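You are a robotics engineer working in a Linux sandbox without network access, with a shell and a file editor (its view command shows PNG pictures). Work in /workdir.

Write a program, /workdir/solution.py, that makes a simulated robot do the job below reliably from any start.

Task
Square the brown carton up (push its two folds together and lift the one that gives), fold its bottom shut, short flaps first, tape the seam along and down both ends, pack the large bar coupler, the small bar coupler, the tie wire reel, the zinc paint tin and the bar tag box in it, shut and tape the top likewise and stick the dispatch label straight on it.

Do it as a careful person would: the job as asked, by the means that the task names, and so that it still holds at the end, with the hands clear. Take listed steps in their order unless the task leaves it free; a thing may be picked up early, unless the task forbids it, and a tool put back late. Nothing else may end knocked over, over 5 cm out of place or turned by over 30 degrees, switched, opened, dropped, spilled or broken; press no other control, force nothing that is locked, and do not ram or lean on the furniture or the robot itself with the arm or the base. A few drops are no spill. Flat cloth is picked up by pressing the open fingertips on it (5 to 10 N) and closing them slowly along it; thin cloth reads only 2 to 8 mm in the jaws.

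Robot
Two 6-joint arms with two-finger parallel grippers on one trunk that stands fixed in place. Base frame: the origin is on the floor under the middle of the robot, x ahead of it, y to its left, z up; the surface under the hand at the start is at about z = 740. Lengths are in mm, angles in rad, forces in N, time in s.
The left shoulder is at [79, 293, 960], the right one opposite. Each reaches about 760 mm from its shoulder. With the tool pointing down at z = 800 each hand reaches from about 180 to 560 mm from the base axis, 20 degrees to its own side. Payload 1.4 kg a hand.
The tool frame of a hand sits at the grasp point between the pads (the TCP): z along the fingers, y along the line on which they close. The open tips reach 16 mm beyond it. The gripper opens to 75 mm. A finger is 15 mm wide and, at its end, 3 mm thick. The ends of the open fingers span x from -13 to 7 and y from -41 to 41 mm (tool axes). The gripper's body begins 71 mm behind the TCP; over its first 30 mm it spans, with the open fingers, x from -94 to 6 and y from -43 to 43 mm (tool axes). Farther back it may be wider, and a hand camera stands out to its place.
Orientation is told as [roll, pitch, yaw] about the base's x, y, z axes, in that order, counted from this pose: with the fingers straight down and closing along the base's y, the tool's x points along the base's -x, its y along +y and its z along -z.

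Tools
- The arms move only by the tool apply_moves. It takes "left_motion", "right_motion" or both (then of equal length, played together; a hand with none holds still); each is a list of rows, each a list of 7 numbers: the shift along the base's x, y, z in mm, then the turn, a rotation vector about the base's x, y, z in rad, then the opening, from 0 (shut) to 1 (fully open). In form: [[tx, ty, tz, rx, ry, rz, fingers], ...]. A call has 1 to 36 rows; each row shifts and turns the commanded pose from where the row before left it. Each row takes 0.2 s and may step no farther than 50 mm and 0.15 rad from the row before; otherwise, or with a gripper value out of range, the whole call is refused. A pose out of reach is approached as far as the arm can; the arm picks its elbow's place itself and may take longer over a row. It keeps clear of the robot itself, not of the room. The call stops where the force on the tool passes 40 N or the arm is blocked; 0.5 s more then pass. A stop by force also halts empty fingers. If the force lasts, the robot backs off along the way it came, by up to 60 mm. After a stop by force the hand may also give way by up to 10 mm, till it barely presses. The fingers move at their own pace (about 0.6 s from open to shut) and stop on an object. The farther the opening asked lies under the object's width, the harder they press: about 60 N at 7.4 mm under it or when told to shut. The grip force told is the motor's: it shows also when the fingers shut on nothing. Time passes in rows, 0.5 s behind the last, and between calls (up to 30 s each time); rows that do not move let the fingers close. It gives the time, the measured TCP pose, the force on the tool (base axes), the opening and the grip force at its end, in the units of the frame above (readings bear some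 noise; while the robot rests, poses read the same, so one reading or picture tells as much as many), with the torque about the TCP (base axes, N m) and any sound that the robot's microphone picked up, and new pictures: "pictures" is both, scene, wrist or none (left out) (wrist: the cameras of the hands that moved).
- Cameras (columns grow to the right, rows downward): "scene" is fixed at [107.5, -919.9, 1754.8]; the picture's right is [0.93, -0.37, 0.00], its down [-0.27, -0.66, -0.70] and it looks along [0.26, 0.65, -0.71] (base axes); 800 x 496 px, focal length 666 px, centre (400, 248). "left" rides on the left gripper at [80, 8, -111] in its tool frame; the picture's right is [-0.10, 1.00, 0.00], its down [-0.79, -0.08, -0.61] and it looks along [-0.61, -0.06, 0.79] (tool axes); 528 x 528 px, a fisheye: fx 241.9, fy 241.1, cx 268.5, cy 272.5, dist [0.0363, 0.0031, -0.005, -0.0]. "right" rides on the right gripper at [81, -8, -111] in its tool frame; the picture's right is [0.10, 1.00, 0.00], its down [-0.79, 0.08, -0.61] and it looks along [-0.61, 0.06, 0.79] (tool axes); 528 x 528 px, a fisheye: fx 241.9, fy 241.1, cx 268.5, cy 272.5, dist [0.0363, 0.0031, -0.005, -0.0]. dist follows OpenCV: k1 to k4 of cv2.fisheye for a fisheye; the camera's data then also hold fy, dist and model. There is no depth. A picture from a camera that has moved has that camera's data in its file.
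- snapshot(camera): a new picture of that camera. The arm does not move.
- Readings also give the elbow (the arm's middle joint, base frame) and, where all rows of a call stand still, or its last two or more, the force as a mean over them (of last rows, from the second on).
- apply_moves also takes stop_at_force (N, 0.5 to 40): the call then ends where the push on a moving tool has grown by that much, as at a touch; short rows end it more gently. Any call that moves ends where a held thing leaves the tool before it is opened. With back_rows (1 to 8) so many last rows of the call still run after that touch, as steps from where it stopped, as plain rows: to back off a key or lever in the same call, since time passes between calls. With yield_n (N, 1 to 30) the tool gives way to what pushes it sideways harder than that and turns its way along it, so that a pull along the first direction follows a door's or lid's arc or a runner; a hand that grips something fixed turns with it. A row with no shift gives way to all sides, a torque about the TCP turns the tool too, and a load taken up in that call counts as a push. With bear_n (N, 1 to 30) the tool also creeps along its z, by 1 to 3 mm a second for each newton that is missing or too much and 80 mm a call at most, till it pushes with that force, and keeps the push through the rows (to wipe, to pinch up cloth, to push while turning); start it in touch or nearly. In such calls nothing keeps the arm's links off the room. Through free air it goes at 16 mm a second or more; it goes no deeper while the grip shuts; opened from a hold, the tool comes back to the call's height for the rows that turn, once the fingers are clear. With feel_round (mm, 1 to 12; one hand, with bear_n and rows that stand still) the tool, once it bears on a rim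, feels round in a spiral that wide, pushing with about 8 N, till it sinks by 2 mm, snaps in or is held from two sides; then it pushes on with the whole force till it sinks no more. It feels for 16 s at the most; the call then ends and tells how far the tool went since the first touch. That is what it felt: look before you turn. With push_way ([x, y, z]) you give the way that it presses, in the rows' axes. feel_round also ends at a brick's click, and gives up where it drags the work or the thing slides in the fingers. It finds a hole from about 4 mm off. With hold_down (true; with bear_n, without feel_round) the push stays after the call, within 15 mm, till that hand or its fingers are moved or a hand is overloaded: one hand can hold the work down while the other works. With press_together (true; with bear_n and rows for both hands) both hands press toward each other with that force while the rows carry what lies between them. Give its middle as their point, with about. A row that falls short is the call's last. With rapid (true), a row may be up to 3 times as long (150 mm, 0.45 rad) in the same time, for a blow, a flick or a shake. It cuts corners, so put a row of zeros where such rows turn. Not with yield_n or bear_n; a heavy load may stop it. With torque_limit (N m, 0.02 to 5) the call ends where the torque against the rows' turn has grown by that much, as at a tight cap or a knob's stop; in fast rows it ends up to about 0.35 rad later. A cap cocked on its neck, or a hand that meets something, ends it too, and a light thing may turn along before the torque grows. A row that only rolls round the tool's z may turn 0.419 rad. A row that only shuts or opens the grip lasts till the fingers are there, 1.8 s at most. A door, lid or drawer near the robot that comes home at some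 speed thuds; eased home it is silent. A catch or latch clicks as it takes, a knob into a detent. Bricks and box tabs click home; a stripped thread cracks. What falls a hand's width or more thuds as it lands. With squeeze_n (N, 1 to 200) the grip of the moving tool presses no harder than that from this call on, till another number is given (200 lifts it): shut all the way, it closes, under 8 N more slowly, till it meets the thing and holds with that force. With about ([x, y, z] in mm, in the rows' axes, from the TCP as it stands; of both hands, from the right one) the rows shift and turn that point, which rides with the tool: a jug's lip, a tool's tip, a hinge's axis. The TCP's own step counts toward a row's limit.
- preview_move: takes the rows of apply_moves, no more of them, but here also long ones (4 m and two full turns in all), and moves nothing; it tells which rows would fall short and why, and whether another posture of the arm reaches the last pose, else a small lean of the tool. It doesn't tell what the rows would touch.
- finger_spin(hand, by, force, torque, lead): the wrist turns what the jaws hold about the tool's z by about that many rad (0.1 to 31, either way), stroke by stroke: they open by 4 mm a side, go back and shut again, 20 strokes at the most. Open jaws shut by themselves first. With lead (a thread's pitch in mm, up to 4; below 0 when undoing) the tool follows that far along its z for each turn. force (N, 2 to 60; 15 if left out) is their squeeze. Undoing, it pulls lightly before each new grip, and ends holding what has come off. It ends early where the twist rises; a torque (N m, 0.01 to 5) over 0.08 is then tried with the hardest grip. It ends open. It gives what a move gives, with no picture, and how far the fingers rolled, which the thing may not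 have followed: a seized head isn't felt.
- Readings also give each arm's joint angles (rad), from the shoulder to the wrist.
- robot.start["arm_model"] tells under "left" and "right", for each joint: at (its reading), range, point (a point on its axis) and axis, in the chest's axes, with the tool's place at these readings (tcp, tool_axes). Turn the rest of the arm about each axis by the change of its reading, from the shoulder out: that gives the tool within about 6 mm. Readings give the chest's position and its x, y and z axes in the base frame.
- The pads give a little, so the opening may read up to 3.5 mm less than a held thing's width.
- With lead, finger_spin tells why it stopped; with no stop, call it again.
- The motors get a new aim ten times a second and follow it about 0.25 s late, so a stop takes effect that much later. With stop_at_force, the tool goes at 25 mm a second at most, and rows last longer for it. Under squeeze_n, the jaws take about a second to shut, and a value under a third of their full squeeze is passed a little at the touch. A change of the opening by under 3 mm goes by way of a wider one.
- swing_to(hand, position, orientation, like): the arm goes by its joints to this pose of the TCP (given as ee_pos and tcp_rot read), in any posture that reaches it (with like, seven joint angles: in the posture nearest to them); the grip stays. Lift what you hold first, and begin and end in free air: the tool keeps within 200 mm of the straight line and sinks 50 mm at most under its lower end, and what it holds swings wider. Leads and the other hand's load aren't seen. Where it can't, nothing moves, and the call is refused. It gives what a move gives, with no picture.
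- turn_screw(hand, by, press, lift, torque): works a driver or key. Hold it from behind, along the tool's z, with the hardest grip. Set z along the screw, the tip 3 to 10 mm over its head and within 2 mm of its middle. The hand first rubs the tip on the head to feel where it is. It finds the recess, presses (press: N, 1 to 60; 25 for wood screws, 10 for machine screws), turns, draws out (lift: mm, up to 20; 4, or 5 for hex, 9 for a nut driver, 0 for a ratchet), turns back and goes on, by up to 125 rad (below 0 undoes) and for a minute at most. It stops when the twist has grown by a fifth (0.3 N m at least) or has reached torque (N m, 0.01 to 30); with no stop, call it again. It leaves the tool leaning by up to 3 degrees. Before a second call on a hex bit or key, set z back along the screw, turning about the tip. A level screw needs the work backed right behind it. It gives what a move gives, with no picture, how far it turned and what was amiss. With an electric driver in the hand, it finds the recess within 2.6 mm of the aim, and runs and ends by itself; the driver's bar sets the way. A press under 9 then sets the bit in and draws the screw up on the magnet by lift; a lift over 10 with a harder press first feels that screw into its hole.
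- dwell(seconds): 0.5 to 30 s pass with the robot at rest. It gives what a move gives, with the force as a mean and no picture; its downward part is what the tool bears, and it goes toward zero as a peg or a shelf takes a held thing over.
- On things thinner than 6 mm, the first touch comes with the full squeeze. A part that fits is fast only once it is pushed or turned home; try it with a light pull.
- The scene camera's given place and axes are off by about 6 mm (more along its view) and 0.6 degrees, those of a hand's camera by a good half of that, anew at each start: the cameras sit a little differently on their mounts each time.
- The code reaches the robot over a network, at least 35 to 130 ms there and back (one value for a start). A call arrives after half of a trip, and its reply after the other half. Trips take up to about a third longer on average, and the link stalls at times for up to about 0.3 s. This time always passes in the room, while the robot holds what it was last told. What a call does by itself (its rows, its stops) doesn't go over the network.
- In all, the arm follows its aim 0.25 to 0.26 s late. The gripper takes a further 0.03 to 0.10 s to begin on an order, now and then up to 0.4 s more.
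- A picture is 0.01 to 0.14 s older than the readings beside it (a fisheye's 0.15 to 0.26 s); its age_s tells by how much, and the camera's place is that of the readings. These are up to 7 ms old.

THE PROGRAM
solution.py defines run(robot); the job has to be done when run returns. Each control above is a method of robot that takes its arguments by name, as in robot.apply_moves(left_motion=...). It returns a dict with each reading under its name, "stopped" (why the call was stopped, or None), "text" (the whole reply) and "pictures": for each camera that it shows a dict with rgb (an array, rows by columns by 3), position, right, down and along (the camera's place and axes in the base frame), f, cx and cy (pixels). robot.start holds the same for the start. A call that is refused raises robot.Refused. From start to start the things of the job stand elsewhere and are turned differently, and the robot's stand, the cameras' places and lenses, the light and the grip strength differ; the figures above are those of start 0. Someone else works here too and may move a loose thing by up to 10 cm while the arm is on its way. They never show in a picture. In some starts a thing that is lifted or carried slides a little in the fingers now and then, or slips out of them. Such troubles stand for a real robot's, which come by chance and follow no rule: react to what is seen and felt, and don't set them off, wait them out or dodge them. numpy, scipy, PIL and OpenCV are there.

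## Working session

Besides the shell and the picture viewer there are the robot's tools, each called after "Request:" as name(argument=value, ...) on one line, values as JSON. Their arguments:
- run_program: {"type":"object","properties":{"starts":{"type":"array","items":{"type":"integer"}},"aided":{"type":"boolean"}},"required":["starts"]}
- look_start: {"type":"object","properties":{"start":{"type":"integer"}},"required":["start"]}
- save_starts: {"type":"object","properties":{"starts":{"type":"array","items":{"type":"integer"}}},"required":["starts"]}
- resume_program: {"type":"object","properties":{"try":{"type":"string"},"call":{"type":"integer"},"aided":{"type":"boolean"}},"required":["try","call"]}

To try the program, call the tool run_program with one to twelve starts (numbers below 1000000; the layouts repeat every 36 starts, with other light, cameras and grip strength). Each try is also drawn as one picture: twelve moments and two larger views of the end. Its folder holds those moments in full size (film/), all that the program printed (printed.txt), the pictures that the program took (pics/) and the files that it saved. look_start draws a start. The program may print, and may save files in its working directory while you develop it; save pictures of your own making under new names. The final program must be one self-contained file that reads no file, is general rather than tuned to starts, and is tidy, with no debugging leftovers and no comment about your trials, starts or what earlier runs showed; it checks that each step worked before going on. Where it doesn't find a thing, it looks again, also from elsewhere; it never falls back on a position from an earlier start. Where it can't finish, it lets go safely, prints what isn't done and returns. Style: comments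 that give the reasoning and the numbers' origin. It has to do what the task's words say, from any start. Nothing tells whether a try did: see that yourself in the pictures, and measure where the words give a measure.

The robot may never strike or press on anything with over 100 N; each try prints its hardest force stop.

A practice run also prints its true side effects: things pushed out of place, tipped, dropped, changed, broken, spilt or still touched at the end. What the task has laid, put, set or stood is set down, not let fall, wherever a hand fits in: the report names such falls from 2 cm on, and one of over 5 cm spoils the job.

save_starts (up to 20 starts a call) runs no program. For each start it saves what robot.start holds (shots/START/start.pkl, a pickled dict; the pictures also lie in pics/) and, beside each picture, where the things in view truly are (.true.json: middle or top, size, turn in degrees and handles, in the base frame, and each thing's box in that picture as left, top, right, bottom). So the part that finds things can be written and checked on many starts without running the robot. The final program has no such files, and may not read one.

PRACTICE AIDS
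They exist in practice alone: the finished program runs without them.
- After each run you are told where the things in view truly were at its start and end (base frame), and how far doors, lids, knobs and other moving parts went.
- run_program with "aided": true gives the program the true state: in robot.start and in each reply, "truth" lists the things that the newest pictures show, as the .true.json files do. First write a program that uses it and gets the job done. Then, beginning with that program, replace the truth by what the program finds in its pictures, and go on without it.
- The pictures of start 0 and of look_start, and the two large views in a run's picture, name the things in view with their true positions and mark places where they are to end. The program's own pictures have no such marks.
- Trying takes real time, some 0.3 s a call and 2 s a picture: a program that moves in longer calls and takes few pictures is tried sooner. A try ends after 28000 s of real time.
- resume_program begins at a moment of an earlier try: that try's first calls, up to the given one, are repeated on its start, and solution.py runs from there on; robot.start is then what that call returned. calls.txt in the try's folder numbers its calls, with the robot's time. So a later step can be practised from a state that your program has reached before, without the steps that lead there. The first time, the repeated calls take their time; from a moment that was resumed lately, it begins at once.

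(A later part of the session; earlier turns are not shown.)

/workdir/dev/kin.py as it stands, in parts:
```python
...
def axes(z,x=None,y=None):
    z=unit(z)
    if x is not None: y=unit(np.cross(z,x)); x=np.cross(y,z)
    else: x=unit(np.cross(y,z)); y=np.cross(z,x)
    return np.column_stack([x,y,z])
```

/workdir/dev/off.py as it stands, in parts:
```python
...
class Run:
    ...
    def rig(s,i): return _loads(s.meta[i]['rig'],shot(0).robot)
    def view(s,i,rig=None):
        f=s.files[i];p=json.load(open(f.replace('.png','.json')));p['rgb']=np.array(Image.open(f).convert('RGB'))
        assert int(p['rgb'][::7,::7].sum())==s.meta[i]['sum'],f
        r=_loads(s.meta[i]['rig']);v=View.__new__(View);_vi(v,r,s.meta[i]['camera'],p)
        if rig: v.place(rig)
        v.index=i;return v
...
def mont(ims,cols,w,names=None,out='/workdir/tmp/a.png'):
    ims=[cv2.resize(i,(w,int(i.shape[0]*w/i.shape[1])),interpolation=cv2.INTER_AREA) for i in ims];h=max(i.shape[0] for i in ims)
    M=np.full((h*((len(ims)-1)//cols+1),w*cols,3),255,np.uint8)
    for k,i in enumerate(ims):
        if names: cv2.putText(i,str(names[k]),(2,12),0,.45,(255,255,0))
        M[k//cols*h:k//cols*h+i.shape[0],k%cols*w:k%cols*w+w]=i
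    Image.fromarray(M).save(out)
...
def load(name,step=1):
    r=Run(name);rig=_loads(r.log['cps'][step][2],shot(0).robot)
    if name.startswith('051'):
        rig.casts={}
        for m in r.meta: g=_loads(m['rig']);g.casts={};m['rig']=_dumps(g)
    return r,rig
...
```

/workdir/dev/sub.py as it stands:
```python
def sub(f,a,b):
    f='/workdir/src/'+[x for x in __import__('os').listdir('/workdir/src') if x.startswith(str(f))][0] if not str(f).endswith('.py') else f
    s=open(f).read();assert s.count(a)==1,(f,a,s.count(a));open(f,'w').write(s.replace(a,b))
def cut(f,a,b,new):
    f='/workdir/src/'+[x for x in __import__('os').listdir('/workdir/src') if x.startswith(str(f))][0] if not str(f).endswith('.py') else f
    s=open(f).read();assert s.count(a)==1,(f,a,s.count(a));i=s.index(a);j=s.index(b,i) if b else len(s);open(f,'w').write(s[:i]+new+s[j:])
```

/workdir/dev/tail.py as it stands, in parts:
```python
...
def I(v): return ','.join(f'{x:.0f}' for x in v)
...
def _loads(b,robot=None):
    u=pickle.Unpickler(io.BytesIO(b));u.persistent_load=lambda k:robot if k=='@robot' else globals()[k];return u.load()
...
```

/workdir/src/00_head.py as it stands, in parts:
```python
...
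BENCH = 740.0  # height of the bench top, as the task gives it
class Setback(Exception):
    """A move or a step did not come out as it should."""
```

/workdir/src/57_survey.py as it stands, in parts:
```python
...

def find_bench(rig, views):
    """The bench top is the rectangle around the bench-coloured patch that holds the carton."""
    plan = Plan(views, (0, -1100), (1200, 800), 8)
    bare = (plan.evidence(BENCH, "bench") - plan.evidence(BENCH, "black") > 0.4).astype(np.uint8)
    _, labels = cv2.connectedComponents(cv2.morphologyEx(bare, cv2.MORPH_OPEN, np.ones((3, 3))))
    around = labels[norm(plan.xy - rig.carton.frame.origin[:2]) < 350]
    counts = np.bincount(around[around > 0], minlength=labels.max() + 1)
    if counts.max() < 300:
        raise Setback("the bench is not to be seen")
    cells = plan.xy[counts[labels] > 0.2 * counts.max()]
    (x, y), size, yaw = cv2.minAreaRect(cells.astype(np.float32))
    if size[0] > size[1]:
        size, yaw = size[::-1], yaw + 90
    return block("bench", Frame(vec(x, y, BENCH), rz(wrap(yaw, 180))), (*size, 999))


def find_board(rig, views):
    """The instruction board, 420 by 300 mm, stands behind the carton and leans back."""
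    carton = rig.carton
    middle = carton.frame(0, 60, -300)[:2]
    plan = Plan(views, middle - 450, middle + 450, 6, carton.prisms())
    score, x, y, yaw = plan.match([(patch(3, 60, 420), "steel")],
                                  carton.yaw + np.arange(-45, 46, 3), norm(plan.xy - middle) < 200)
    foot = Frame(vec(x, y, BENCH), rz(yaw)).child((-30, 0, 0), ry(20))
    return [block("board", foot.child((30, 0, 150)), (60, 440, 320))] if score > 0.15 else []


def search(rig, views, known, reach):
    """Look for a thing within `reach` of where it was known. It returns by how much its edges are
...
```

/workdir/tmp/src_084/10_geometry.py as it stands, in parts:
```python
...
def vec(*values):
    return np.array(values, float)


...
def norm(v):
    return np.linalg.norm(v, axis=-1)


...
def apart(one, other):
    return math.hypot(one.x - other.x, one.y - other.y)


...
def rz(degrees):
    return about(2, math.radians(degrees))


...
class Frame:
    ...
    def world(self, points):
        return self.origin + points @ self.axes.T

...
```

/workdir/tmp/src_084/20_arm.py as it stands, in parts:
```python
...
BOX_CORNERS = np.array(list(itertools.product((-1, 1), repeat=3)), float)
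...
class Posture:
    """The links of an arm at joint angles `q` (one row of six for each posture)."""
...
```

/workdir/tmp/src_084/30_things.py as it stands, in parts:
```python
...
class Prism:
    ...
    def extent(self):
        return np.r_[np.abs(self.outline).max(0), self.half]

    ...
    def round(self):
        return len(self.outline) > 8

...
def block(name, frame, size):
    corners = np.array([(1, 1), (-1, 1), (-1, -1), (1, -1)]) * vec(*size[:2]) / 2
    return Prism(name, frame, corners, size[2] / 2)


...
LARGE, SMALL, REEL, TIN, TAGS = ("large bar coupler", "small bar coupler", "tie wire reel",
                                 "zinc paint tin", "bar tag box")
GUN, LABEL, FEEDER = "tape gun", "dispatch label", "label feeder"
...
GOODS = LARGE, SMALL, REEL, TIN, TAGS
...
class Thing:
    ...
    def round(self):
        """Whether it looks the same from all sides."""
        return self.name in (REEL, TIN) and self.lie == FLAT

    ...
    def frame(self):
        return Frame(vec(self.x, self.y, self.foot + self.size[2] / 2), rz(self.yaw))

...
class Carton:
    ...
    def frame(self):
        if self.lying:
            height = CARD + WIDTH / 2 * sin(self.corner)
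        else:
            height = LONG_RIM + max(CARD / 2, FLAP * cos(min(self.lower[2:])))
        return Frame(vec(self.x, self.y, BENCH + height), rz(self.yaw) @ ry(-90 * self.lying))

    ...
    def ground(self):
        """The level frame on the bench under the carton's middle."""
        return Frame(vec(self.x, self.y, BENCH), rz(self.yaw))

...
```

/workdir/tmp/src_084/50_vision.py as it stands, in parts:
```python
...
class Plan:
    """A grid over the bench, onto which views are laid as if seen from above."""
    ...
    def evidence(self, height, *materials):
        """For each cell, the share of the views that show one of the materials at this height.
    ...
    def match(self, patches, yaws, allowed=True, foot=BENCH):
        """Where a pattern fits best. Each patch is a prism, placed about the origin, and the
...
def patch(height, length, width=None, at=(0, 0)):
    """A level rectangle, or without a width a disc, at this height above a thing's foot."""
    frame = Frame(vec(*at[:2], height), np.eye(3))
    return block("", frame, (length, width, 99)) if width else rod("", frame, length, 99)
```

```bash
cd /workdir; cat > dev/sh.py <<'EOF'
# sh.py run width cols view... | cA-B[cams] for calls
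exec(open('/workdir/dev/off.py').read())
r=Run(sys.argv[1]);ids=[]
for a in sys.argv[4:]:
    m=re.match(r'c(\d+)-(\d+)([lrs]*)',a)
    ids+=[i for i,v in enumerate(r.meta) if int(m[1])<=v['call']<=int(m[2]) and v['camera'][0] in (m[3] or 'lrs')] if m else [int(a)]
mont([np.array(Image.open(r.files[i]).convert('RGB')) for i in ids],int(sys.argv[3]),int(sys.argv[2]),[f"{i}@{r.meta[i]['call']}" for i in ids])
EOF
cat > dev/tt.py <<'EOF'
# tt.py run name-regex : changes of the true places
import sys,pickle,re,numpy as np
L=pickle.load(open(f'/workdir/runs/{sys.argv[1]}/log.pkl','rb'));last={}
for m in L['views']:
    for n,t in m['truth'].items():
        if re.search(sys.argv[2],n) and 'flap' not in n and 'wall' not in n:
            c=np.array(t['centre'])
            if n not in last or np.abs(c-last[n]).max()>3: print(f"{t['call']}:{n.split()[0]}",*c.astype(int),f"y{t['yaw']:.0f} t{t['tilt']:.0f}",end=' | ');last[n]=c
print()
EOF
python3 dev/tt.py 088_start19 "coupler|reel|tin|tag"; python3 dev/sh.py 088_start19 450 2 c56-69ls
```

```text
1:large 462 94 756 y111 t0 | 1:small 345 95 753 y173 t0 | 1:tie 476 176 755 y-2 t0 | 1:zinc 376 344 760 y172 t0 | 1:bar 457 269 755 y99 t0 | 57:large 413 197 770 y115 t33 | 57:tie 372 157 755 y-1 t0 | 66:large 402 187 784 y93 t30 | 66:tie 394 148 755 y-4 t0 | 78:large 370 183 756 y29 t0 | 78:tie 406 137 755 y-4 t0 | 110:tie 409 121 755 y-7 t0 | 244:large 127 160 62 y-129 t120 | 333:tie 411 121 834 y-95 t34 | 335:tie 294 244 972 y44 t14 | 338:tie 460 199 930 y13 t16 | 341:tie 157 222 940 y-153 t8 | 344:tie 482 168 911 y-21 t8 | 353:tie 444 165 755 y-135 t180 | 
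```

View /workdir/tmp/a.png

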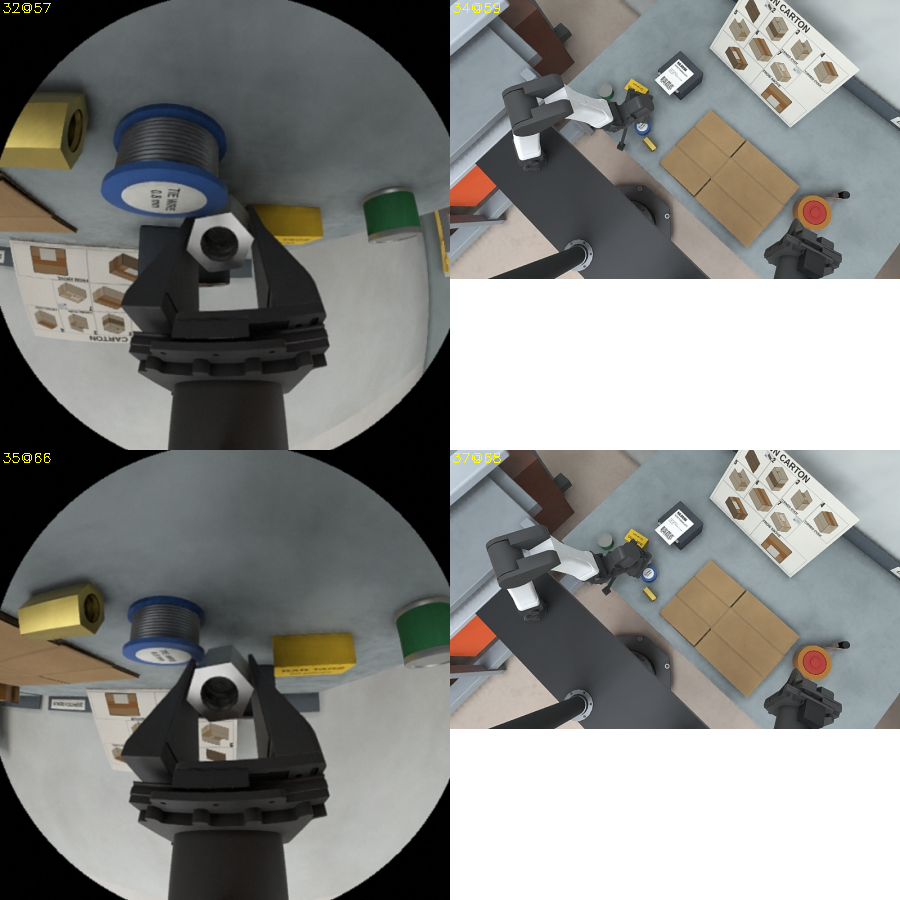

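```bash
cd /workdir; sed -n 230,246p runs/088_start19/calls.txt | cut -c1-150; python3 dev/sh.py 088_start19 400 3 c228-247; python3 - <<'EOF'
exec(open('/workdir/dev/off.py').read())
r=Run('088_start19');i=[i for i,m in enumerate(r.meta) if m['call']==244][0];g=r.rig(i);print(g.bench.frame.world(BOX_CORNERS[::2]*g.bench.extent),g.things[LARGE])
for f in r.log['fric']:
    if 232<=f[1]<=244:
        p=Posture(1 if f[0]=='left' else -1,np.vstack([f[2][[0,-1]],f[3]]));print(f[0],f[1],I(p.tcp[0]),I(p.tcp[1]),I(p.tcp[2]))
EOF
```

```text
230 437.5 s apply_moves
231 437.7 s snapshot
232 439.2 s apply_moves
233 440.0 s apply_moves
234 441.4 s apply_moves
235 443.1 s apply_moves
236 445.2 s apply_moves
237 450.6 s apply_moves
238 452.1 s apply_moves
239 454.0 s apply_moves
240 455.2 s apply_moves
241 456.8 s apply_moves
242 460.5 s apply_moves
243 465.1 s apply_moves
244 465.3 s snapshot
245 469.7 s apply_moves
246 469.8 s snapshot
[[  142.6 -1100.    240.5]
 [  151.    496.5   240.5]
 [  999.9 -1104.5   240.5]
 [ 1008.3   492.    240.5]] Thing(name='large bar coupler', x=np.float64(280.0), y=np.float64(140.0), yaw=60, foot=740.0, lie=0)
left 232 369,190,844 369,192,799 369,190,799
left 233 367,190,797 370,193,800 368,191,798
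left 234 368,192,797 369,193,765 368,190,764
left 236 367,192,762 372,193,852 370,191,845
left 237 294,159,852 273,137,846 270,139,842
left 238 272,136,846 272,137,800 269,140,796
left 239 270,136,799 269,141,762 268,141,761
left 241 266,140,760 269,141,841 269,140,840
left 242 347,153,942 372,292,1236 373,293,1235
right 243 447,-96,1085 280,136,842 277,136,846
```

View /workdir/tmp/a.png

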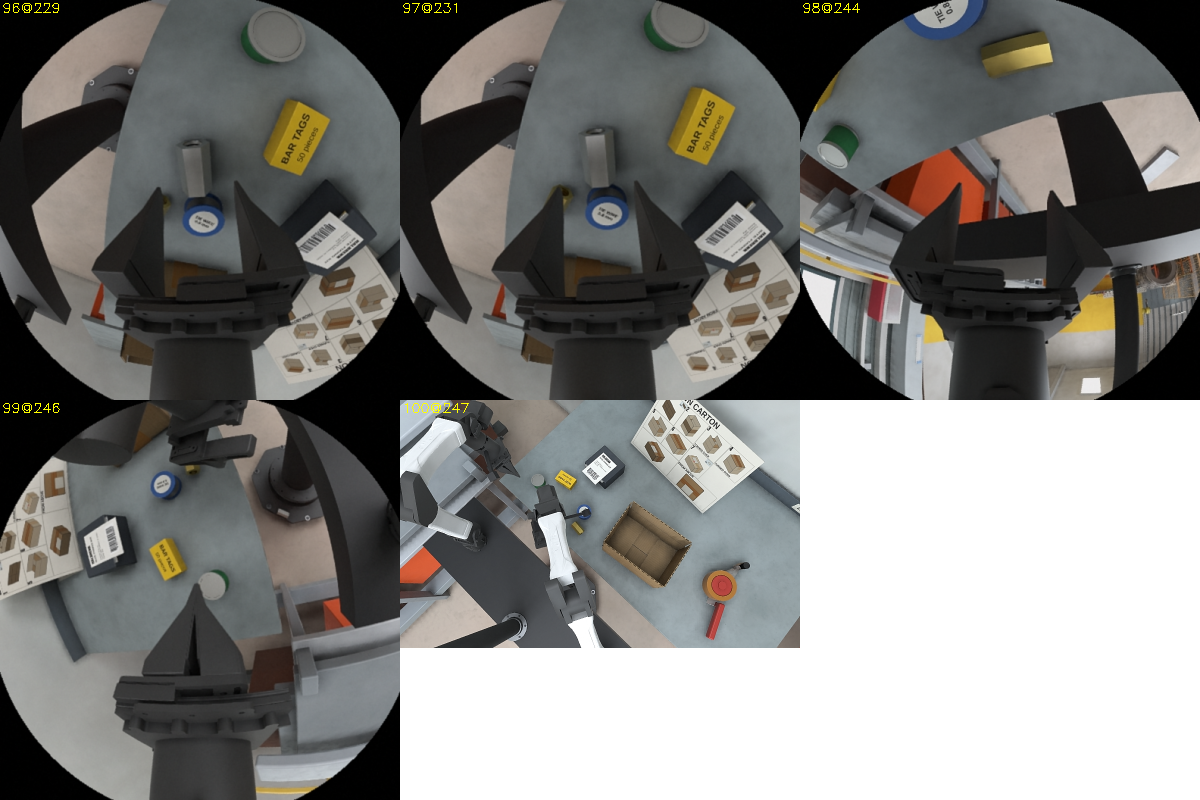

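```bash
cd /workdir; ls runs | cut -d_ -f1 | uniq -c | awk '$1>5{printf "%s:%s ",$2,$1}'; python3 - <<'EOF'
exec(open('/workdir/dev/off.py').read())
for d in sorted(glob.glob('/workdir/runs/08[48]_*')):
    r=Run(os.path.basename(d));cp=r.log['cps'][1];g=_loads(cp[2]);t=cp[3]['red tape gun'];b=g.bench
    print(d[-11:],t['centre'][:2],'near',I([b.frame(-b.extent[0],0,0)[0]-t['centre'][0]]),'far',I([b.frame(b.extent[0],0,0)[0]-t['centre'][0]]),'left',I([b.frame(0,b.extent[1],0)[1]-t['centre'][1]]),'right',I([b.frame(0,-b.extent[1],0)[1]-t['centre'][1]]),I([np.degrees(b.frame.axes[1,0])]))
EOF
sed -n '/^COLOURS\|^def likeness/,/^class View/p' src/50_vision.py | head -50; sed -n '/^class Plan/,/^def [a-z]/p' src/50_vision.py
```

```text
082:12 084:12 088:12 /084_start0 [504.0, -521.0] near -376 far 488 left 949 right -579 0
/084_start1 [404.0, -571.0] near -380 far 524 left 943 right -529 0
084_start10 [454.0, -521.0] near -374 far 498 left 949 right -579 0
084_start11 [454.0, -421.0] near -226 far 495 left 952 right -266 0
084_start12 [504.0, -571.0] near -248 far 480 left 967 right -273 0
084_start13 [554.0, -421.0] near -370 far 518 left 953 right -679 0
/084_start3 [404.0, -471.0] near -232 far 480 left 950 right -271 0
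/084_start4 [504.0, -571.0] near -224 far 488 left 959 right -281 0
/084_start5 [454.0, -571.0] near -382 far 482 left 951 right -529 0
/084_start6 [554.0, -471.0] near -234 far 534 left 947 right -301 0
/084_start7 [504.0, -571.0] near -224 far 480 left 951 right -257 0
/084_start9 [554.0, -571.0] near -227 far 504 left 970 right -277 1
088_start14 [454.0, -421.0] near -230 far 506 left 945 right -279 0
088_start15 [554.0, -521.0] near -362 far 502 left 957 right -579 0
088_start16 [554.0, -571.0] near -370 far 494 left 951 right -529 0
088_start17 [504.0, -471.0] near -240 far 472 left 947 right -309 0
088_start19 [504.0, -471.0] near -357 far 500 left 965 right -631 -0
088_start20 [504.0, -421.0] near -232 far 480 left 953 right -255 0
088_start21 [504.0, -571.0] near -232 far 488 left 951 right -265 0
088_start22 [454.0, -521.0] near -235 far 495 left 962 right -273 0
088_start23 [454.0, -521.0] near -238 far 487 left 957 right -268 -1
088_start24 [554.0, -521.0] near -255 far 482 left 988 right -282 1
088_start25 [504.0, -571.0] near -376 far 488 left 943 right -529 0
088_start26 [504.0, -571.0] near -230 far 486 left 949 right -270 1
def likeness(colours, material):
    """From 0 to 1, how much the colours look like the material. Brightness is counted from the
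    bench's, and matters for black and white alone."""
    if material == "black":
        return likeness(colours, "grey") * np.clip(-4 * colours[..., 2] - 1.6, 0, 1)
    if material == "white":
        return likeness(colours, "steel") * np.clip(5 * colours[..., 2], 0, 1)
    centre, spread = TINTS[material]
    return np.clip(2 - 2 * norm((colours[..., :2] - centre) / spread), 0, 1)


def ray_hits(prism, origin, directions):
    """How far along each ray the prism begins; infinite for those that miss it."""
    sides = unit(np.roll(prism.outline, -1, 0) - prism.outline)[:, ::-1] * vec(1, -1)
    normals = np.vstack([np.c_[sides, np.zeros(len(sides))], UP, -UP])
    reach = np.r_[(sides * prism.outline).sum(1), prism.half, prism.half]
    slope = directions @ prism.frame.axes @ normals.T + 1e-12
    crossing = (reach - normals @ prism.frame.local(origin)) / slope
    enter = np.where(slope < 0, crossing, 0).max(-1)
    return np.where(enter < np.where(slope > 0, crossing, np.inf).min(-1), enter, np.inf)


def stretches(prism, eye, length, shown):
    """The middles and spans, in the prism's frame, of stretches of its edges. An edge counts if
    shown(one, other) holds for whether its two faces are turned to the eye."""
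    ring = prism.outline
    step, to_eye = np.roll(ring, -1, 0) - ring, eye[:2] - ring
    facing = step[:, 1] * to_eye[:, 0] > step[:, 0] * to_eye[:, 1]
    top, foot = (np.c_[ring, np.full(len(ring), z)] for z in (prism.half, -prism.half))
    rim = np.r_[(np.not_equal if prism.round else shown)(facing, np.roll(facing, 1)),
                shown(facing, eye[2] > prism.half), shown(facing, eye[2] < -prism.half)]
    starts = np.vstack([foot, top, foot])[rim]
    edges = np.vstack([top, np.roll(top, -1, 0), np.roll(foot, -1, 0)])[rim] - starts
    counts = np.round(norm(edges) / length).astype(int)
    spans = np.repeat(edges / np.maximum(counts, 1)[:, None], counts, 0)
    steps = np.concatenate([np.arange(n) + 0.5 for n in [0, *counts]])
    return np.repeat(starts, counts, 0) + steps[:, None] * spans, spans


class View:
class Plan:
    """A grid over the bench, onto which views are laid as if seen from above."""

    def __init__(self, views, low, high, cell, others=()):
        self.views, self.cell, self.others = views, cell, others
        self.xy = np.stack(np.meshgrid(*(np.arange(a, b, cell) for a, b in zip(low, high)),
                                       indexing="ij"), -1)

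    def evidence(self, height, *materials):
        """For each cell, the share of the views that show one of the materials at this height.
        Near and steep views count most."""
        points = np.dstack([self.xy, np.full(self.xy.shape[:2], height)])
        coarse, total, weights = points[1::3, 1::3], 0, 1e-6
        for view in nearest(self.views, coarse.mean((0, 1)), 12):
            rays = view.frame.origin - coarse
            weight = view.sees(coarse, self.others) * np.clip(
                view.lens["f"] * rays[..., 2] / norm(rays) ** 2, 0, 0.6) ** 2
            weight = cv2.resize(weight, self.xy.shape[1::-1], interpolation=cv2.INTER_NEAREST)
            colours = cv2.blur(view.colours(view.project(points)), (2, 2), anchor=(0, 0))
            colours = cv2.blur(colours, (2, 2), anchor=(1, 1))
            total = total + weight * np.max([likeness(colours, m) for m in materials], 0)
            weights = weights + weight
        return total / weights

    def match(self, patches, yaws, allowed=True, foot=BENCH):
        """Where a pattern fits best. Each patch is a prism, placed about the origin, and the
        materials that are to show within it but not on a rim around it.
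        It returns the score (1 at best), x, y and yaw."""
        layers = []
        for prism, *materials in patches:
            rim = min(30, 0.5 * prism.extent[:2].min())
            reach = (norm(prism.frame.origin[:2]) + norm(prism.extent[:2]) + rim) // self.cell + 1
            offsets = np.stack(np.mgrid[-reach:reach + 1, -reach:reach + 1], -1) * self.cell
            height = prism.frame.origin[2]
            layers.append((prism, rim, np.dstack([offsets, np.full(offsets.shape[:2], height)]),
                           self.evidence(foot + height, *materials).astype(np.float32)))
        best = (-np.inf, 0, 0, 0)
        for yaw in yaws:
            scores = 0
            for prism, rim, offsets, evidence in layers:
                beyond = prism.distance(offsets @ rz(yaw))
                within = np.clip(0.5 - beyond / self.cell, 0, 1)
                around = (1 - within) * (beyond < rim)
                scores = scores + allowed / len(layers) * cv2.filter2D(
                    evidence, -1, within / within.sum() - around / around.sum(),
                    borderType=cv2.BORDER_CONSTANT)
            cell = np.unravel_index(scores.argmax(), scores.shape)
            best = max(best, (float(scores[cell]), *self.xy[cell], yaw))
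        return best


def patch(height, length, width=None, at=(0, 0)):
```

```bash
cd /workdir; ls runs | tr '\n' ' ' | sed 's/_start/:/g' | cut -c1-900; echo; sed -n '/^def patch/,/^def [a-oq-z]/p' src/50_vision.py | head -8; grep -n -A8 "^TINTS" src/50_vision.py; cat > tmp/t2.py <<'EOF'
exec(open('/workdir/dev/off.py').read())
ims=[]
for d in sorted(glob.glob('/workdir/runs/08[48]_*')):
    r=Run(os.path.basename(d));cp=r.log['cps'][1];g=_loads(cp[2]);t=cp[3]['red tape gun']
    views=[r.view(i,g) for i,m in enumerate(r.meta) if m['call']<=cp[1]][-25:];t0=time.time()
    plan = Plan(views, (-500, -1100), (1200, 800), 8)
    sc,x,y,yaw=plan.match([(patch(0,710,1215),"bench")],range(-60,61,1))
    b=block("bench", Frame(vec(x, y, BENCH), rz(yaw)), (700,1200, 999))
    print(d[-11:],'%.2f'%sc,'near',I([b.frame(-b.extent[0],0,0)[0]-t['centre'][0]]),'left',I([b.frame(0,b.extent[1],0)[1]-t['centre'][1]]),yaw,'%.1f'%(time.time()-t0),end=' | ')
    ims.append(np.dstack([(plan.evidence(BENCH,'bench')*255).astype(np.uint8)[50:]]*3))
mont(ims,6,160)
EOF
python3 tmp/t2.py
```

```text
003:4 004:4 005:4 006:11 006:34 006:4 006:5 007:4 008:4 009:4 010:4 011:4 012:4 013:4 014:4 015:4 016:4 017:4 018:4 019:4 020:4 021:4 022:4 023:4 024:4 025:4 026:4 027:4 028:4 029:4 030:4 031:4 032:4 033:4 034:4 035:4 036:4 037:4 038:4 039:4 040:4 041:4 042:4 043:4 044:4 045:4 046:4 047:4 048:4 049:4 050:4 050:40 050:76 051:0 051:1 051:2 051:3 052:0 052:16 052:21 052:9 053:21 054:16 054:2 054:21 055:2 056:2 057:2 058:2 059:2 060:2 061:2 062:2 063:2 064:2 065:2 066:2 067:2 068:2 069:2 070:2 071:2 072:2 073:2 074:2 075:2 076:2 077:2 078:2 079:2 080:0 080:1 080:3 080:4 081:0 082:0 082:1 082:10 082:11 082:12 082:13 082:14 082:2 082:4 082:5 082:6 082:9 083:2 084:0 084:1 084:10 084:11 084:12 084:13 084:3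 084:4 084:5 084:6 084:7 084:9 085:3 086:13 087:9 088:14 088:15 088:16 088:17 088:19 088:20 088:21 088:22 088:23 088:24 088:25 088:26 

def patch(height, length, width=None, at=(0, 0)):
    """A level rectangle, or without a width a disc, at this height above a thing's foot."""
    frame = Frame(vec(*at[:2], height), np.eye(3))
    return block("", frame, (length, width, 99)) if width else rod("", frame, length, 99)
7:TINTS = {"card": ((0.48, 0.06), (0.2, 0.1)), "bench": ((-0.085, 0.03), (0.075, 0.06)),
8-         "yellow": ((1.35, 0.52), (0.6, 0.3)), "brass": ((0.72, 0.25), (0.38, 0.15)),
9-         "blue": ((-0.7, -0.02), (0.5, 0.15)), "green": ((-0.25, 0.45), (0.3, 0.36)),
10-         "steel": ((0.06, 0.005), (0.135, 0.09)), "red": ((0.95, -0.38), (0.6, 0.28)),
11-         "tape": ((1.0, 0.13), (0.45, 0.15)), "grey": ((-0.07, 0.01), (0.24, 0.1)),
12-         "brown": ((0.68, 0.07), (0.48, 0.14))}  # card in any shade, bare or taped
13-
14-
15-def tint(rgb):
/084_start0 0.42 near 5 left -23 -60 1.4 | /084_start1 0.37 near 33 left -5 -60 1.6 | 084_start10 0.38 near 23 left -31 -60 1.7 | 084_start11 0.42 near -1 left -59 -60 1.5 | 084_start12 0.43 near -234 left 943 -1 2.0 | 084_start13 0.42 near -21 left -59 -60 1.6 | /084_start3 0.38 near -230 left 947 0 1.5 | /084_start4 0.38 near -226 left 943 0 1.4 | /084_start5 0.43 near -240 left 943 -1 1.3 | /084_start6 0.43 near -13 left -41 -60 1.5 | /084_start7 0.37 near -226 left 943 -1 1.5 | /084_start9 0.32 near 43 left -37 -60 1.5 | 088_start14 0.42 near -25 left -43 -60 1.5 | 088_start15 0.37 near 27 left -39 -60 1.5 | 088_start16 0.39 near -220 left 943 0 1.5 | 088_start17 0.42 near -242 left 939 -1 1.5 | 088_start19 0.41 near -51 left 52 -52 1.5 | 088_start20 0.42 near -234 left 953 -1 1.5 | 088_start21 0.40 near -234 left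 943 0 1.5 | 088_start22 0.40 near 7 left -23 -60 1.5 | 088_start23 0.38 near -1 left -39 -60 1.5 | 088_start24 0.35 near -21 left -63 -60 1.6 | 088_start25 0.39 near -226 left 943 0 1.6 | 088_start26 0.37 near -226 left 943 0 1.5 | 
```

View /workdir/tmp/a.png

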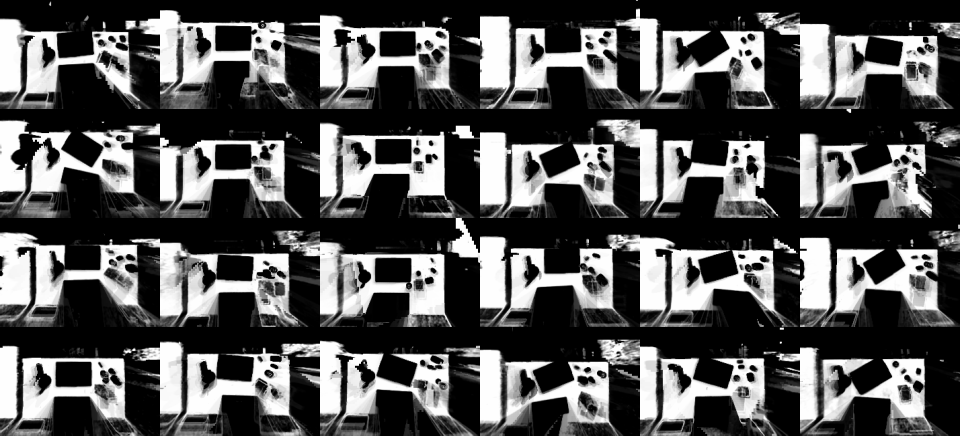

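```bash
cd /workdir; cat > tmp/e.py <<'EOF'
exec(open('/workdir/dev/sub.py').read())
cut(57,'def find_bench','def find_board','''def find_bench(rig, views):
    """The bench top measures 700 by 1200 mm, and the carton lies near its front, in the middle."""
    carton, size = rig.carton, (700, 1200)
    middle = carton.ground(170, 0, 0)[:2]
    plan = Plan(views, middle - 900, middle + 900, 8)
    score, x, y, yaw = plan.match([(patch(0, *size), "bench")], carton.yaw + np.arange(-45, 46),
                                  norm(plan.xy - middle) < 220)
    print(f"  bench {score:.2f}", I([x, y, yaw, *(middle - (x, y))]))  # DEV
    if score < 0.2:
        raise Setback("the bench is not to be seen")
    return block("bench", Frame(vec(x, y, BENCH), rz(yaw)), (*size, 999))


''')
EOF
python3 tmp/e.py; cat > tmp/t2.py <<'EOF'
exec(open('/workdir/dev/off.py').read())
for d in sorted(glob.glob('/workdir/runs/08[248]_*')):
    r=Run(os.path.basename(d));cp=r.log['cps'][1];g=_loads(cp[2]);t=cp[3]['red tape gun']
    views=[r.view(i,g) for i,m in enumerate(r.meta) if m['call']<=cp[1]][-25:]
    b=find_bench(g,views)
    print(d[-2:],'near',I([b.frame(-b.extent[0],0,0)[0]-t['centre'][0]]),I([b.frame(0,b.extent[1],0)[1]-t['centre'][1]]),'|')
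EOF
python3 tmp/t2.py | tr '\n' ' ' | sed 's/ bench//g'
```

```text
  0.30 626,-176,0,-36,-20 t0 near -228 945 |   0.30 513,-218,-2,12,-12 t1 near -241 952 |   0.37 572,-176,1,12,-4 10 near -232 945 |   0.41 587,-70,1,-44,-44 11 near -217 951 |   0.45 622,-235,-0,-20,36 12 near -232 936 |   0.36 675,-77,-1,-4,-60 13 near -229 944 |   0.41 572,-76,-1,-36,-52 14 near -232 945 |   0.31 559,-226,-1,20,-4 t2 near -245 945 |   0.37 628,-227,-0,4,-4 t4 near -226 944 |   0.33 558,-224,-1,12,-4 t5 near -246 946 |   0.38 673,-122,0,-20,36 t6 near -231 949 |   0.36 678,-226,1,-52,36 t9 near -226 945 |   0.30 626,-176,0,-36,-20 t0 near -228 945 |   0.31 511,-227,-0,12,-4 t1 near -243 944 |   0.36 572,-175,1,12,-4 10 near -232 945 |   0.42 588,-71,-0,-44,-44 11 near -216 950 |   0.45 622,-236,-0,-20,36 12 near -232 935 |   0.37 676,-78,-1,-4,-60 13 near -228 943 |   0.36 524,-122,-1,-20,-92 t3 near -230 949 |   0.38 628,-228,-0,4,-4 t4 near -226 943 |   0.34 558,-224,-1,12,-4 t5 near -246 947 |   0.39 673,-123,0,-20,36 t6 near -231 948 |   0.30 624,-229,-0,-52,-68 t7 near -230 942 |   0.35 678,-226,1,-52,36 t9 near -226 945 |   0.40 573,-76,-1,-36,-52 14 near -231 945 |   0.42 677,-172,-0,-20,-52 15 near -227 949 |   0.36 683,-227,-0,4,-4 16 near -221 944 |   0.35 610,-131,-1,-36,4 17 near -244 940 |   0.36 627,-117,1,12,-12 19 near -227 954 |   0.42 622,-76,-0,-28,60 20 near -232 945 |   0.40 622,-231,-1,4,4 21 near -232 940 |   0.34 570,-177,-1,-20,-52 22 near -234 944 |   0.39 570,-183,-1,-4,-60 23 near -234 938 |   0.34 665,-176,-1,-36,12 24 near -239 945 |   0.35 617,-228,-1,-20,-52 25 near -237 942 |   0.30 622,-226,1,-4,52 26 near -232 945 | 
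```

```bash
cd /workdir; sed -n '/^def snap/,/^def [a-rt-z]/p' src/50_vision.py; sed -n '/^def look/,/^def [a-km-z]/p;/^def nearest/,/^def [a-mo-z]/p' src/50_vision.py; cat > tmp/t2.py <<'EOF'
exec(open('/workdir/dev/off.py').read())
import contextlib
out=[]
for d in sorted(glob.glob('/workdir/runs/08[48]_*'))[int(sys.argv[1])::2]:
    r=Run(os.path.basename(d));first=r.log['cps'][1][1];last=r.log['cps'].get(11,(0,9999))[1];n=0
    for i,m in enumerate(r.meta):
        if m['camera']!='scene' or not first<m['call']<last: continue
        n+=1
        if n>22: break
        ids=[j for j in (i-2,i-1,i) if m['call']-r.meta[j]['call']==i-j];g=_loads(m['rig']);g.fallen=[]
        views=[r.view(j) for j in ids]
        for good in g.loose:
            t=m['truth'].get(good.name)
            if not t or t['call']<m['call']-2: continue
            t0=time.time()
            with contextlib.redirect_stdout(io.StringIO()) as f: merit,like,seen=search(g,views,good,130)
            out.append((d[-11:],i,len(ids),good.name,merit,like-merit-.64+apart(good,seen)/1000,apart(good,seen),norm(vec(good.x,good.y)-t['centre'][:2]),norm(vec(seen.x,seen.y)-t['centre'][:2]),time.time()-t0))
pickle.dump(out,open(f'/workdir/tmp/rev{sys.argv[1]}.pkl','wb'))
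EOF
python3 tmp/t2.py 0 & python3 tmp/t2.py 1; wait; cat > tmp/t3.py <<'EOF'
import pickle,numpy as np
o=sum((pickle.load(open(f'/workdir/tmp/rev{i}.pkl','rb')) for i in (0,1)),[]);print(len(o),np.mean([x[-1] for x in o]))
f=lambda x:f"{x[0][-8:]} {x[1]} n{x[2]} {x[3][:5]} m{x[4]:.2f} c{x[5]:.2f} moved{x[6]:.0f} was{x[7]:.0f} now{x[8]:.0f}"
print('wrong');[print(f(x)) for x in o if x[4]>0.0 and x[6]>15 and x[8]>x[7]-3]
print('stale');[print(f(x)) for x in o if x[7]>35][:0]
EOF
python3 tmp/t3.py | awk '/stale/{s=1} !s || ++n<45'
```

```text
def snap(rig, view, good, others):
    """Shift and turn a good until its edges lie on steps of colour in the view. It returns how
    plain the steps are and the change of x, y and yaw."""
    middle, edges = good.frame.origin, edge_points(view, good.prisms()[0], 14, np.logical_or)
    points = edges[view.sees(edges, others).all(1)] - middle
    if len(points) < 0.55 * len(edges):
        return 0.0, ZERO

    def merits(changes):
        return sharpness(view, middle + points @ about(2, -np.radians(changes[:, None, 2]))
                         + changes[:, None, None] * vec(1, 1, 0)).mean(1)

    spread = vec(12, 12, 18 * (not good.round))
    changes = rig.random.uniform(-spread, spread, (600 if good.round else 2500, 3))
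    return rig.hunt(merits, changes, spread, (0.1, 0.05, 0.02), 200, 10)


def hand_cameras(arm, views, faults):
def look(rig, *cameras):
    return [View(rig, camera, rig.robot.snapshot(camera=camera)["pictures"][camera])
            for camera in cameras]


def nearest(views, point, count):
def nearest(views, point, count):
    """The views that show the place best."""
    return sorted(views, key=lambda view: (not view.sees(point[None])[0],
                                           norm(view.frame.origin - point) / view.lens["f"]))[:count]


class Plan:
    """A grid over the bench, onto which views are laid as if seen from above."""

    def __init__(self, views, low, high, cell, others=()):
        self.views, self.cell, self.others = views, cell, others
        self.xy = np.stack(np.meshgrid(*(np.arange(a, b, cell) for a, b in zip(low, high)),
                                       indexing="ij"), -1)

    def evidence(self, height, *materials):
        """For each cell, the share of the views that show one of the materials at this height.
        Near and steep views count most."""
        points = np.dstack([self.xy, np.full(self.xy.shape[:2], height)])
        coarse, total, weights = points[1::3, 1::3], 0, 1e-6
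        for view in nearest(self.views, coarse.mean((0, 1)), 12):
            rays = view.frame.origin - coarse
            weight = view.sees(coarse, self.others) * np.clip(
                view.lens["f"] * rays[..., 2] / norm(rays) ** 2, 0, 0.6) ** 2
            weight = cv2.resize(weight, self.xy.shape[1::-1], interpolation=cv2.INTER_NEAREST)
            colours = cv2.blur(view.colours(view.project(points)), (2, 2), anchor=(0, 0))
            colours = cv2.blur(colours, (2, 2), anchor=(1, 1))
            total = total + weight * np.max([likeness(colours, m) for m in materials], 0)
            weights = weights + weight
        return total / weights

    def match(self, patches, yaws, allowed=True, foot=BENCH):
        """Where a pattern fits best. Each patch is a prism, placed about the origin, and the
        materials that are to show within it but not on a rim around it.
        It returns the score (1 at best), x, y and yaw."""
        layers = []
        for prism, *materials in patches:
            rim = min(30, 0.5 * prism.extent[:2].min())
            reach = (norm(prism.frame.origin[:2]) + norm(prism.extent[:2]) + rim) // self.cell + 1
            offsets = np.stack(np.mgrid[-reach:reach + 1, -reach:reach + 1], -1) * self.cell
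            height = prism.frame.origin[2]
            layers.append((prism, rim, np.dstack([offsets, np.full(offsets.shape[:2], height)]),
                           self.evidence(foot + height, *materials).astype(np.float32)))
        best = (-np.inf, 0, 0, 0)
        for yaw in yaws:
            scores = 0
            for prism, rim, offsets, evidence in layers:
                beyond = prism.distance(offsets @ rz(yaw))
                within = np.clip(0.5 - beyond / self.cell, 0, 1)
                around = (1 - within) * (beyond < rim)
                scores = scores + allowed / len(layers) * cv2.filter2D(
                    evidence, -1, within / within.sum() - around / around.sum(),
                    borderType=cv2.BORDER_CONSTANT)
            cell = np.unravel_index(scores.argmax(), scores.shape)
            best = max(best, (float(scores[cell]), *self.xy[cell], yaw))
        return best


def patch(height, length, width=None, at=(0, 0)):
2484 0.2780499864315641
wrong
4_start0 36 n3 large m0.13 c0.44 moved132 was4 now128
4_start0 39 n3 large m0.06 c0.33 moved26 was4 now29
4_start0 49 n2 large m0.13 c0.27 moved137 was4 now134
_start10 28 n3 large m0.23 c0.48 moved57 was4 now58
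_start10 37 n3 zinc  m0.17 c0.27 moved44 was5 now41
_start10 37 n3 small m0.24 c0.42 moved30 was4 now28
_start10 48 n3 large m0.10 c0.23 moved123 was4 now124
_start10 58 n2 large m0.28 c0.31 moved118 was4 now120
4_start3 27 n3 large m0.01 c0.58 moved24 was3 now23
4_start3 30 n3 large m0.01 c0.59 moved17 was3 now14
4_start3 36 n3 large m0.13 c0.23 moved128 was3 now126
4_start3 51 n3 small m0.17 c0.56 moved15 was3 now18
4_start3 51 n3 large m0.24 c0.52 moved79 was3 now81
4_start3 57 n3 large m0.25 c0.46 moved19 was3 now19
4_start3 64 n2 tie w m0.20 c0.24 moved16 was3 now14
4_start3 70 n3 zinc  m0.02 c0.26 moved92 was1 now93
4_start3 70 n3 large m0.29 c0.60 moved40 was3 now40
4_start3 71 n3 zinc  m0.03 c0.26 moved92 was1 now93
4_start3 71 n3 large m0.26 c0.62 moved21 was3 now21
4_start3 77 n3 large m0.29 c0.60 moved46 was3 now46
4_start5 42 n3 small m0.27 c0.24 moved117 was9 now116
4_start5 45 n3 bar t m0.16 c0.60 moved27 was10 now22
4_start5 48 n3 bar t m0.02 c0.38 moved28 was10 now21
4_start7 27 n3 large m0.07 c0.38 moved98 was4 now97
4_start7 53 n3 small m0.08 c0.32 moved19 was6 now13
4_start7 53 n3 large m0.11 c0.25 moved27 was4 now31
4_start7 54 n3 small m0.08 c0.31 moved18 was6 now12
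4_start7 54 n3 large m0.06 c0.25 moved22 was4 now26
_start14 36 n3 small m0.13 c0.05 moved17 was9 now26
_start16 27 n3 small m0.30 c0.62 moved16 was9 now17
_start16 33 n3 large m0.31 c0.63 moved112 was10 now114
_start16 36 n3 large m0.16 c0.31 moved94 was10 now86
_start19 34 n3 bar t m0.05 c0.63 moved15 was11 now20
_start19 52 n3 large m0.00 c0.40 moved83 was20 now74
_start19 58 n2 bar t m0.15 c0.27 moved23 was11 now26
_start19 59 n1 tie w m0.04 c0.03 moved20 was97 now102
_start19 69 n3 large m0.02 c0.22 moved130 was20 now134
_start21 36 n3 large m0.11 c0.26 moved99 was6 now105
_start23 39 n3 large m0.09 c0.30 moved47 was2 now48
_start23 54 n3 large m0.15 c0.26 moved77 was2 now78
_start25 74 n3 zinc  m0.08 c0.23 moved138 was0 now138
_start13 33 n3 tie w m0.31 c0.51 moved19 was10 now11
_start13 36 n3 tie w m0.29 c0.36 moved19 was10 now11
_start13 52 n3 large m0.09 c0.22 moved141 was1 now141
4_start4 34 n3 small m0.31 c0.49 moved23 was3 now23
4_start4 34 n3 large m0.28 c0.50 moved16 was3 now16
4_start9 33 n3 small m0.27 c0.53 moved30 was7 now36
_start15 27 n3 large m0.08 c0.58 moved17 was8 now24
_start17 30 n3 bar t m0.30 c0.60 moved16 was9 now25
_start17 53 n1 large m0.20 c0.40 moved30 was14 now28
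_start20 30 n3 zinc  m0.18 c0.25 moved141 was8 now149
_start22 27 n3 small m0.26 c0.37 moved44 was3 now46
_start22 68 n3 bar t m0.33 c0.60 moved15 was2 now17
_start24 42 n3 tie w m0.03 c0.01 moved18 was8 now26
_start24 67 n2 tie w m0.08 c0.22 moved46 was8 now45
_start26 30 n3 small m0.29 c0.53 moved17 was9 now10
_start26 33 n3 small m0.16 c0.47 moved63 was9 now71
_start26 39 n3 large m0.12 c0.32 moved42 was5 now39
_start26 45 n3 large m0.21 c0.60 moved15 was5 now20
stale
4_start5 28 n3 tie w m0.08 c0.27 moved45 was57 now13
4_start5 31 n3 tie w m0.09 c0.26 moved53 was57 now7
4_start5 32 n3 tie w m0.09 c0.26 moved53 was57 now7
4_start5 36 n2 tie w m-0.07 c0.29 moved54 was57 now17
_start19 34 n3 tie w m0.29 c0.51 moved108 was116 now8
_start19 37 n3 tie w m0.21 c0.30 moved93 was97 now5
_start19 40 n3 tie w m0.33 c0.48 moved82 was91 now10
_start19 43 n3 tie w m0.27 c0.53 moved85 was91 now6
_start19 46 n3 tie w m0.30 c0.48 moved81 was91 now10
_start19 49 n3 tie w m-0.26 c0.21 moved15 was91 now79
_start19 52 n3 tie w m0.31 c0.53 moved87 was97 now11
_start19 55 n3 tie w m0.33 c0.45 moved88 was97 now11
_start19 56 n1 tie w m-0.41 c0.03 moved18 was97 now80
_start19 58 n2 tie w m0.33 c0.50 moved88 was97 now10
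_start19 59 n1 tie w m0.04 c0.03 moved20 was97 now102
_start19 62 n3 tie w m0.27 c0.28 moved94 was97 now7
_start19 63 n3 tie w m0.27 c0.28 moved94 was97 now7
_start19 65 n2 tie w m0.33 c0.38 moved89 was97 now10
_start19 66 n1 tie w m-0.64 c0.13 moved0 was97 now97
_start19 69 n3 tie w m-0.64 c0.03 moved0 was97 now97
_start19 70 n3 tie w m-0.64 c0.03 moved0 was97 now97
_start19 73 n2 tie w m0.27 c0.40 moved88 was97 now11
_start19 76 n2 tie w m0.33 c0.51 moved88 was97 now10
_start19 77 n3 tie w m0.33 c0.51 moved88 was97 now10
```

```bash
cd /workdir; dev/v 088_start19 "SETBACK 345" 3 22 | cut -c1-110; python3 dev/sh.py 088_start19 260 4 c322-345l; python3 - <<'EOF'
exec(open('/workdir/dev/off.py').read())
r=Run('088_start19')
for f in r.log['fric']:
    if 322<=f[1]<=335:
        p=Posture(1 if f[0]=='left' else -1,np.vstack([f[2][[0,-1]],f[3]]));print(f[0],f[1],I(p.tcp[0]),I(p.tcp[1]),I(p.tcp[2]))
EOF
```

```text
search small bar coupler 0 740 0.74 356,99 -> 0.94 355,99,85 true 345,95,753
search large bar coupler 2 740 0.15 426,136 -> 0.87 421,136,290 true 127,160,62
search tie wire reel 1 740 0.56 420,110 -> 0.73 412,119,-17 true 409,121,755
shove tie wire reel 69,-40 (-30, 75, -90) 15,15
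search tie wire reel 0 740 0.32 410,112 -> 0.94 420,124,-17 true 409,121,755
search tie wire reel 1 740 0.47 425,111 -> 0.65 434,119,31 true 409,121,755
search tie wire reel 0 740 0.28 409,114 -> 0.94 420,124,-17 true 409,121,755
search tie wire reel 1 740 0.48 426,109 -> 0.73 421,121,26 true 409,121,755
search small bar coupler 0 740 0.70 358,99 -> 0.96 356,99,84 true 345,95,753
search large bar coupler 2 740 0.06 375,95 -> 0.84 425,126,289 true 127,160,62
shift tie wire reel (0, 0) 380,200,47,9
search tie wire reel 0 740 0.32 405,119 -> 0.95 420,124,-17 true 409,121,755
grasp tie wire reel 54.3 of 56
shift large bar coupler (0, -36) 320,20,135,27
search large bar coupler 2 740 0.49 291,147 -> 0.50 279,158,259 true 127,160,62
search large bar coupler 2 740 0.12 534,198 -> 0.12 427,131,279 true 127,160,62
search large bar coupler 0 740 0.32 255,282 -> 0.56 249,279,369 true 127,160,62
search large bar coupler 2 740 0.27 230,-7 -> 0.59 228,3,298 true 127,160,62
search large bar coupler 0 740 0.24 264,144 -> 0.35 263,141,271 true 127,160,62
search large bar coupler 2 740 0.23 230,-10 -> 0.63 239,-26,266 true 127,160,62
search large bar coupler 0 740 0.43 185,40 -> 0.69 194,40,314 true 127,160,62
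search large bar coupler 2 740 0.40 176,51 -> 0.91 184,51,298 true 127,160,62
SETBACK 345 the left hand has no room (-53 mm at best) [pack:2923, take_up:2907, pass_on:2891, shift:2796, fet
345  l at 494,170,900 lag -1,2,-7 0,1,1 F -2,1,-4 gap 54.3
345  r at 389,-291,1243 lag -1,-1,3 -0,-0,0 F 0,-1,-0 gap 0.0
truth 448,-138,6,90 bbf=90? fbf=90 lbf=90 rbf=90? btf=1 ftf=1 ltf=1 rtf=1?
left 322 407,126,795 408,125,764 408,125,763
left 324 407,126,762 409,125,848 409,126,840
left 325 410,125,851 369,197,854 367,200,848
left 326 369,198,854 369,197,832 366,199,827
left 327 368,198,830 369,197,835 367,200,827
left 328 369,198,833 370,196,837 367,199,827
left 329 369,197,835 368,198,773 366,201,768
left 331 366,198,771 368,197,855 368,199,850
left 332 370,175,846 416,127,843 411,131,835
left 334 360,191,903 294,240,985 294,244,979
```

View /workdir/tmp/a.png

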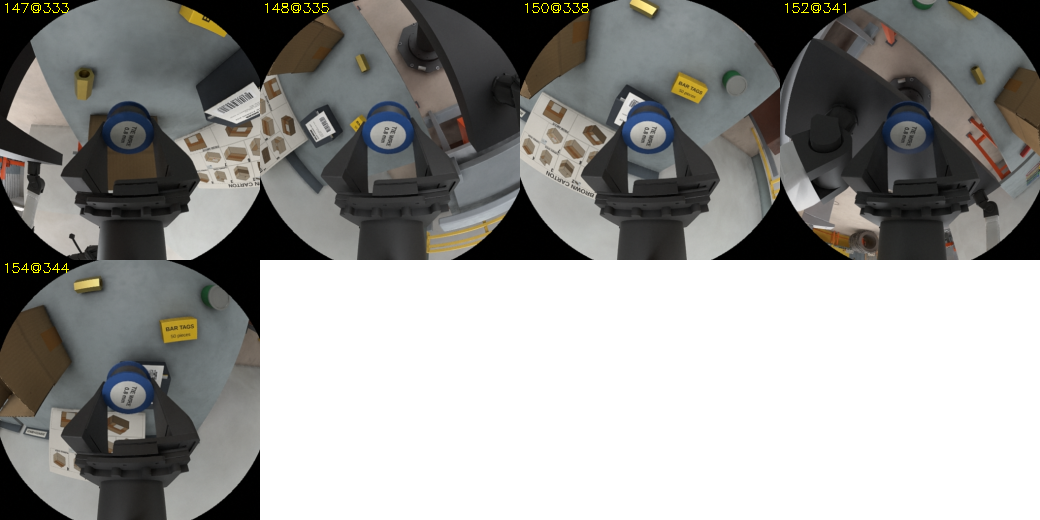

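```bash
cd /workdir; cat > tmp/t3.py <<'EOF'
exec(open('/workdir/dev/off.py').read())
G=[]
for f in sorted(glob.glob('/workdir/runs/08[4-9]_*/out.txt')+glob.glob('/workdir/runs/09*/out.txt')):
    cur=[]
    for l in list(open(f))+['']:
        m=re.match(r'  search (.*) (\d) (\d+) (-?[\d.]+) \S+ -> (-?[\d.]+) (-?\d+),(-?\d+),\S+ true (-?\d+),(-?\d+),(\d+)',l)
        if m: e=(m[1],int(m[2]),int(m[3]),float(m[4]),float(m[5]),math.hypot(int(m[6])-int(m[8]),int(m[7])-int(m[9])),int(m[10]),f[14:26])
        if cur and (not m or e[0]!=cur[0][0] or e[1:3]==cur[0][1:3]):
            if len(cur)>1 and cur[0][0]!=GUN: G.append(cur)
            cur=[]
        if m: cur.append(e)
def ok(e): return e[5]<25 and abs(e[2]+Thing(e[0],0,0,0,lie=e[1]).size[2]/2-e[6])<3.1
print(len(G))
for w in (0.5,1,2,3,5):
    b=[max(g,key=lambda e:(e[4]>.64,w*e[4]+e[3])) for g in G];print(w,sum(ok(e) for e in b if e[4]>.64),[(e[7],e[0][:3],e[1],e[3],e[4]) for e,g in zip(b,G) if e[4]>.64 and not ok(e) and any(map(ok,g))])
for n in GOODS:
    for lie in (0,1,2):
        a=[(e[3],e[4]) for g in G for e in g if e[0]==n and e[1]==lie and ok(e)]
        if a: print(n,lie,len(a),(100*np.mean(a,0)).round(),(100*np.min(a,0)).round())
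EOF
python3 tmp/t3.py
```

```text
47
0.5 33 [('084_start5/o', 'tie', 1, 0.45, 0.9), ('084_start5/o', 'tie', 1, 0.39, 0.83), ('088_start19/', 'tie', 1, 0.49, 0.82), ('088_start19/', 'tie', 1, 0.4, 0.76), ('088_start19/', 'tie', 1, 0.37, 0.74), ('088_start19/', 'tie', 1, 0.47, 0.65), ('088_start19/', 'tie', 1, 0.48, 0.73)]
1 36 [('084_start5/o', 'tie', 1, 0.45, 0.9), ('084_start5/o', 'tie', 1, 0.39, 0.83), ('088_start19/', 'tie', 1, 0.49, 0.82), ('088_start19/', 'tie', 1, 0.37, 0.74)]
2 38 [('088_start19/', 'tie', 1, 0.49, 0.82), ('088_start19/', 'tie', 1, 0.37, 0.74)]
3 39 [('088_start19/', 'tie', 1, 0.37, 0.74)]
5 39 [('088_start19/', 'tie', 1, 0.37, 0.74)]
large bar coupler 0 8 [60. 85.] [48. 80.]
large bar coupler 2 2 [51. 76.] [45. 75.]
small bar coupler 0 8 [65. 94.] [46. 93.]
tie wire reel 0 13 [36. 87.] [19.  0.]
tie wire reel 1 3 [27. 90.] [26. 89.]
zinc paint tin 0 6 [47. 95.] [43. 94.]
```

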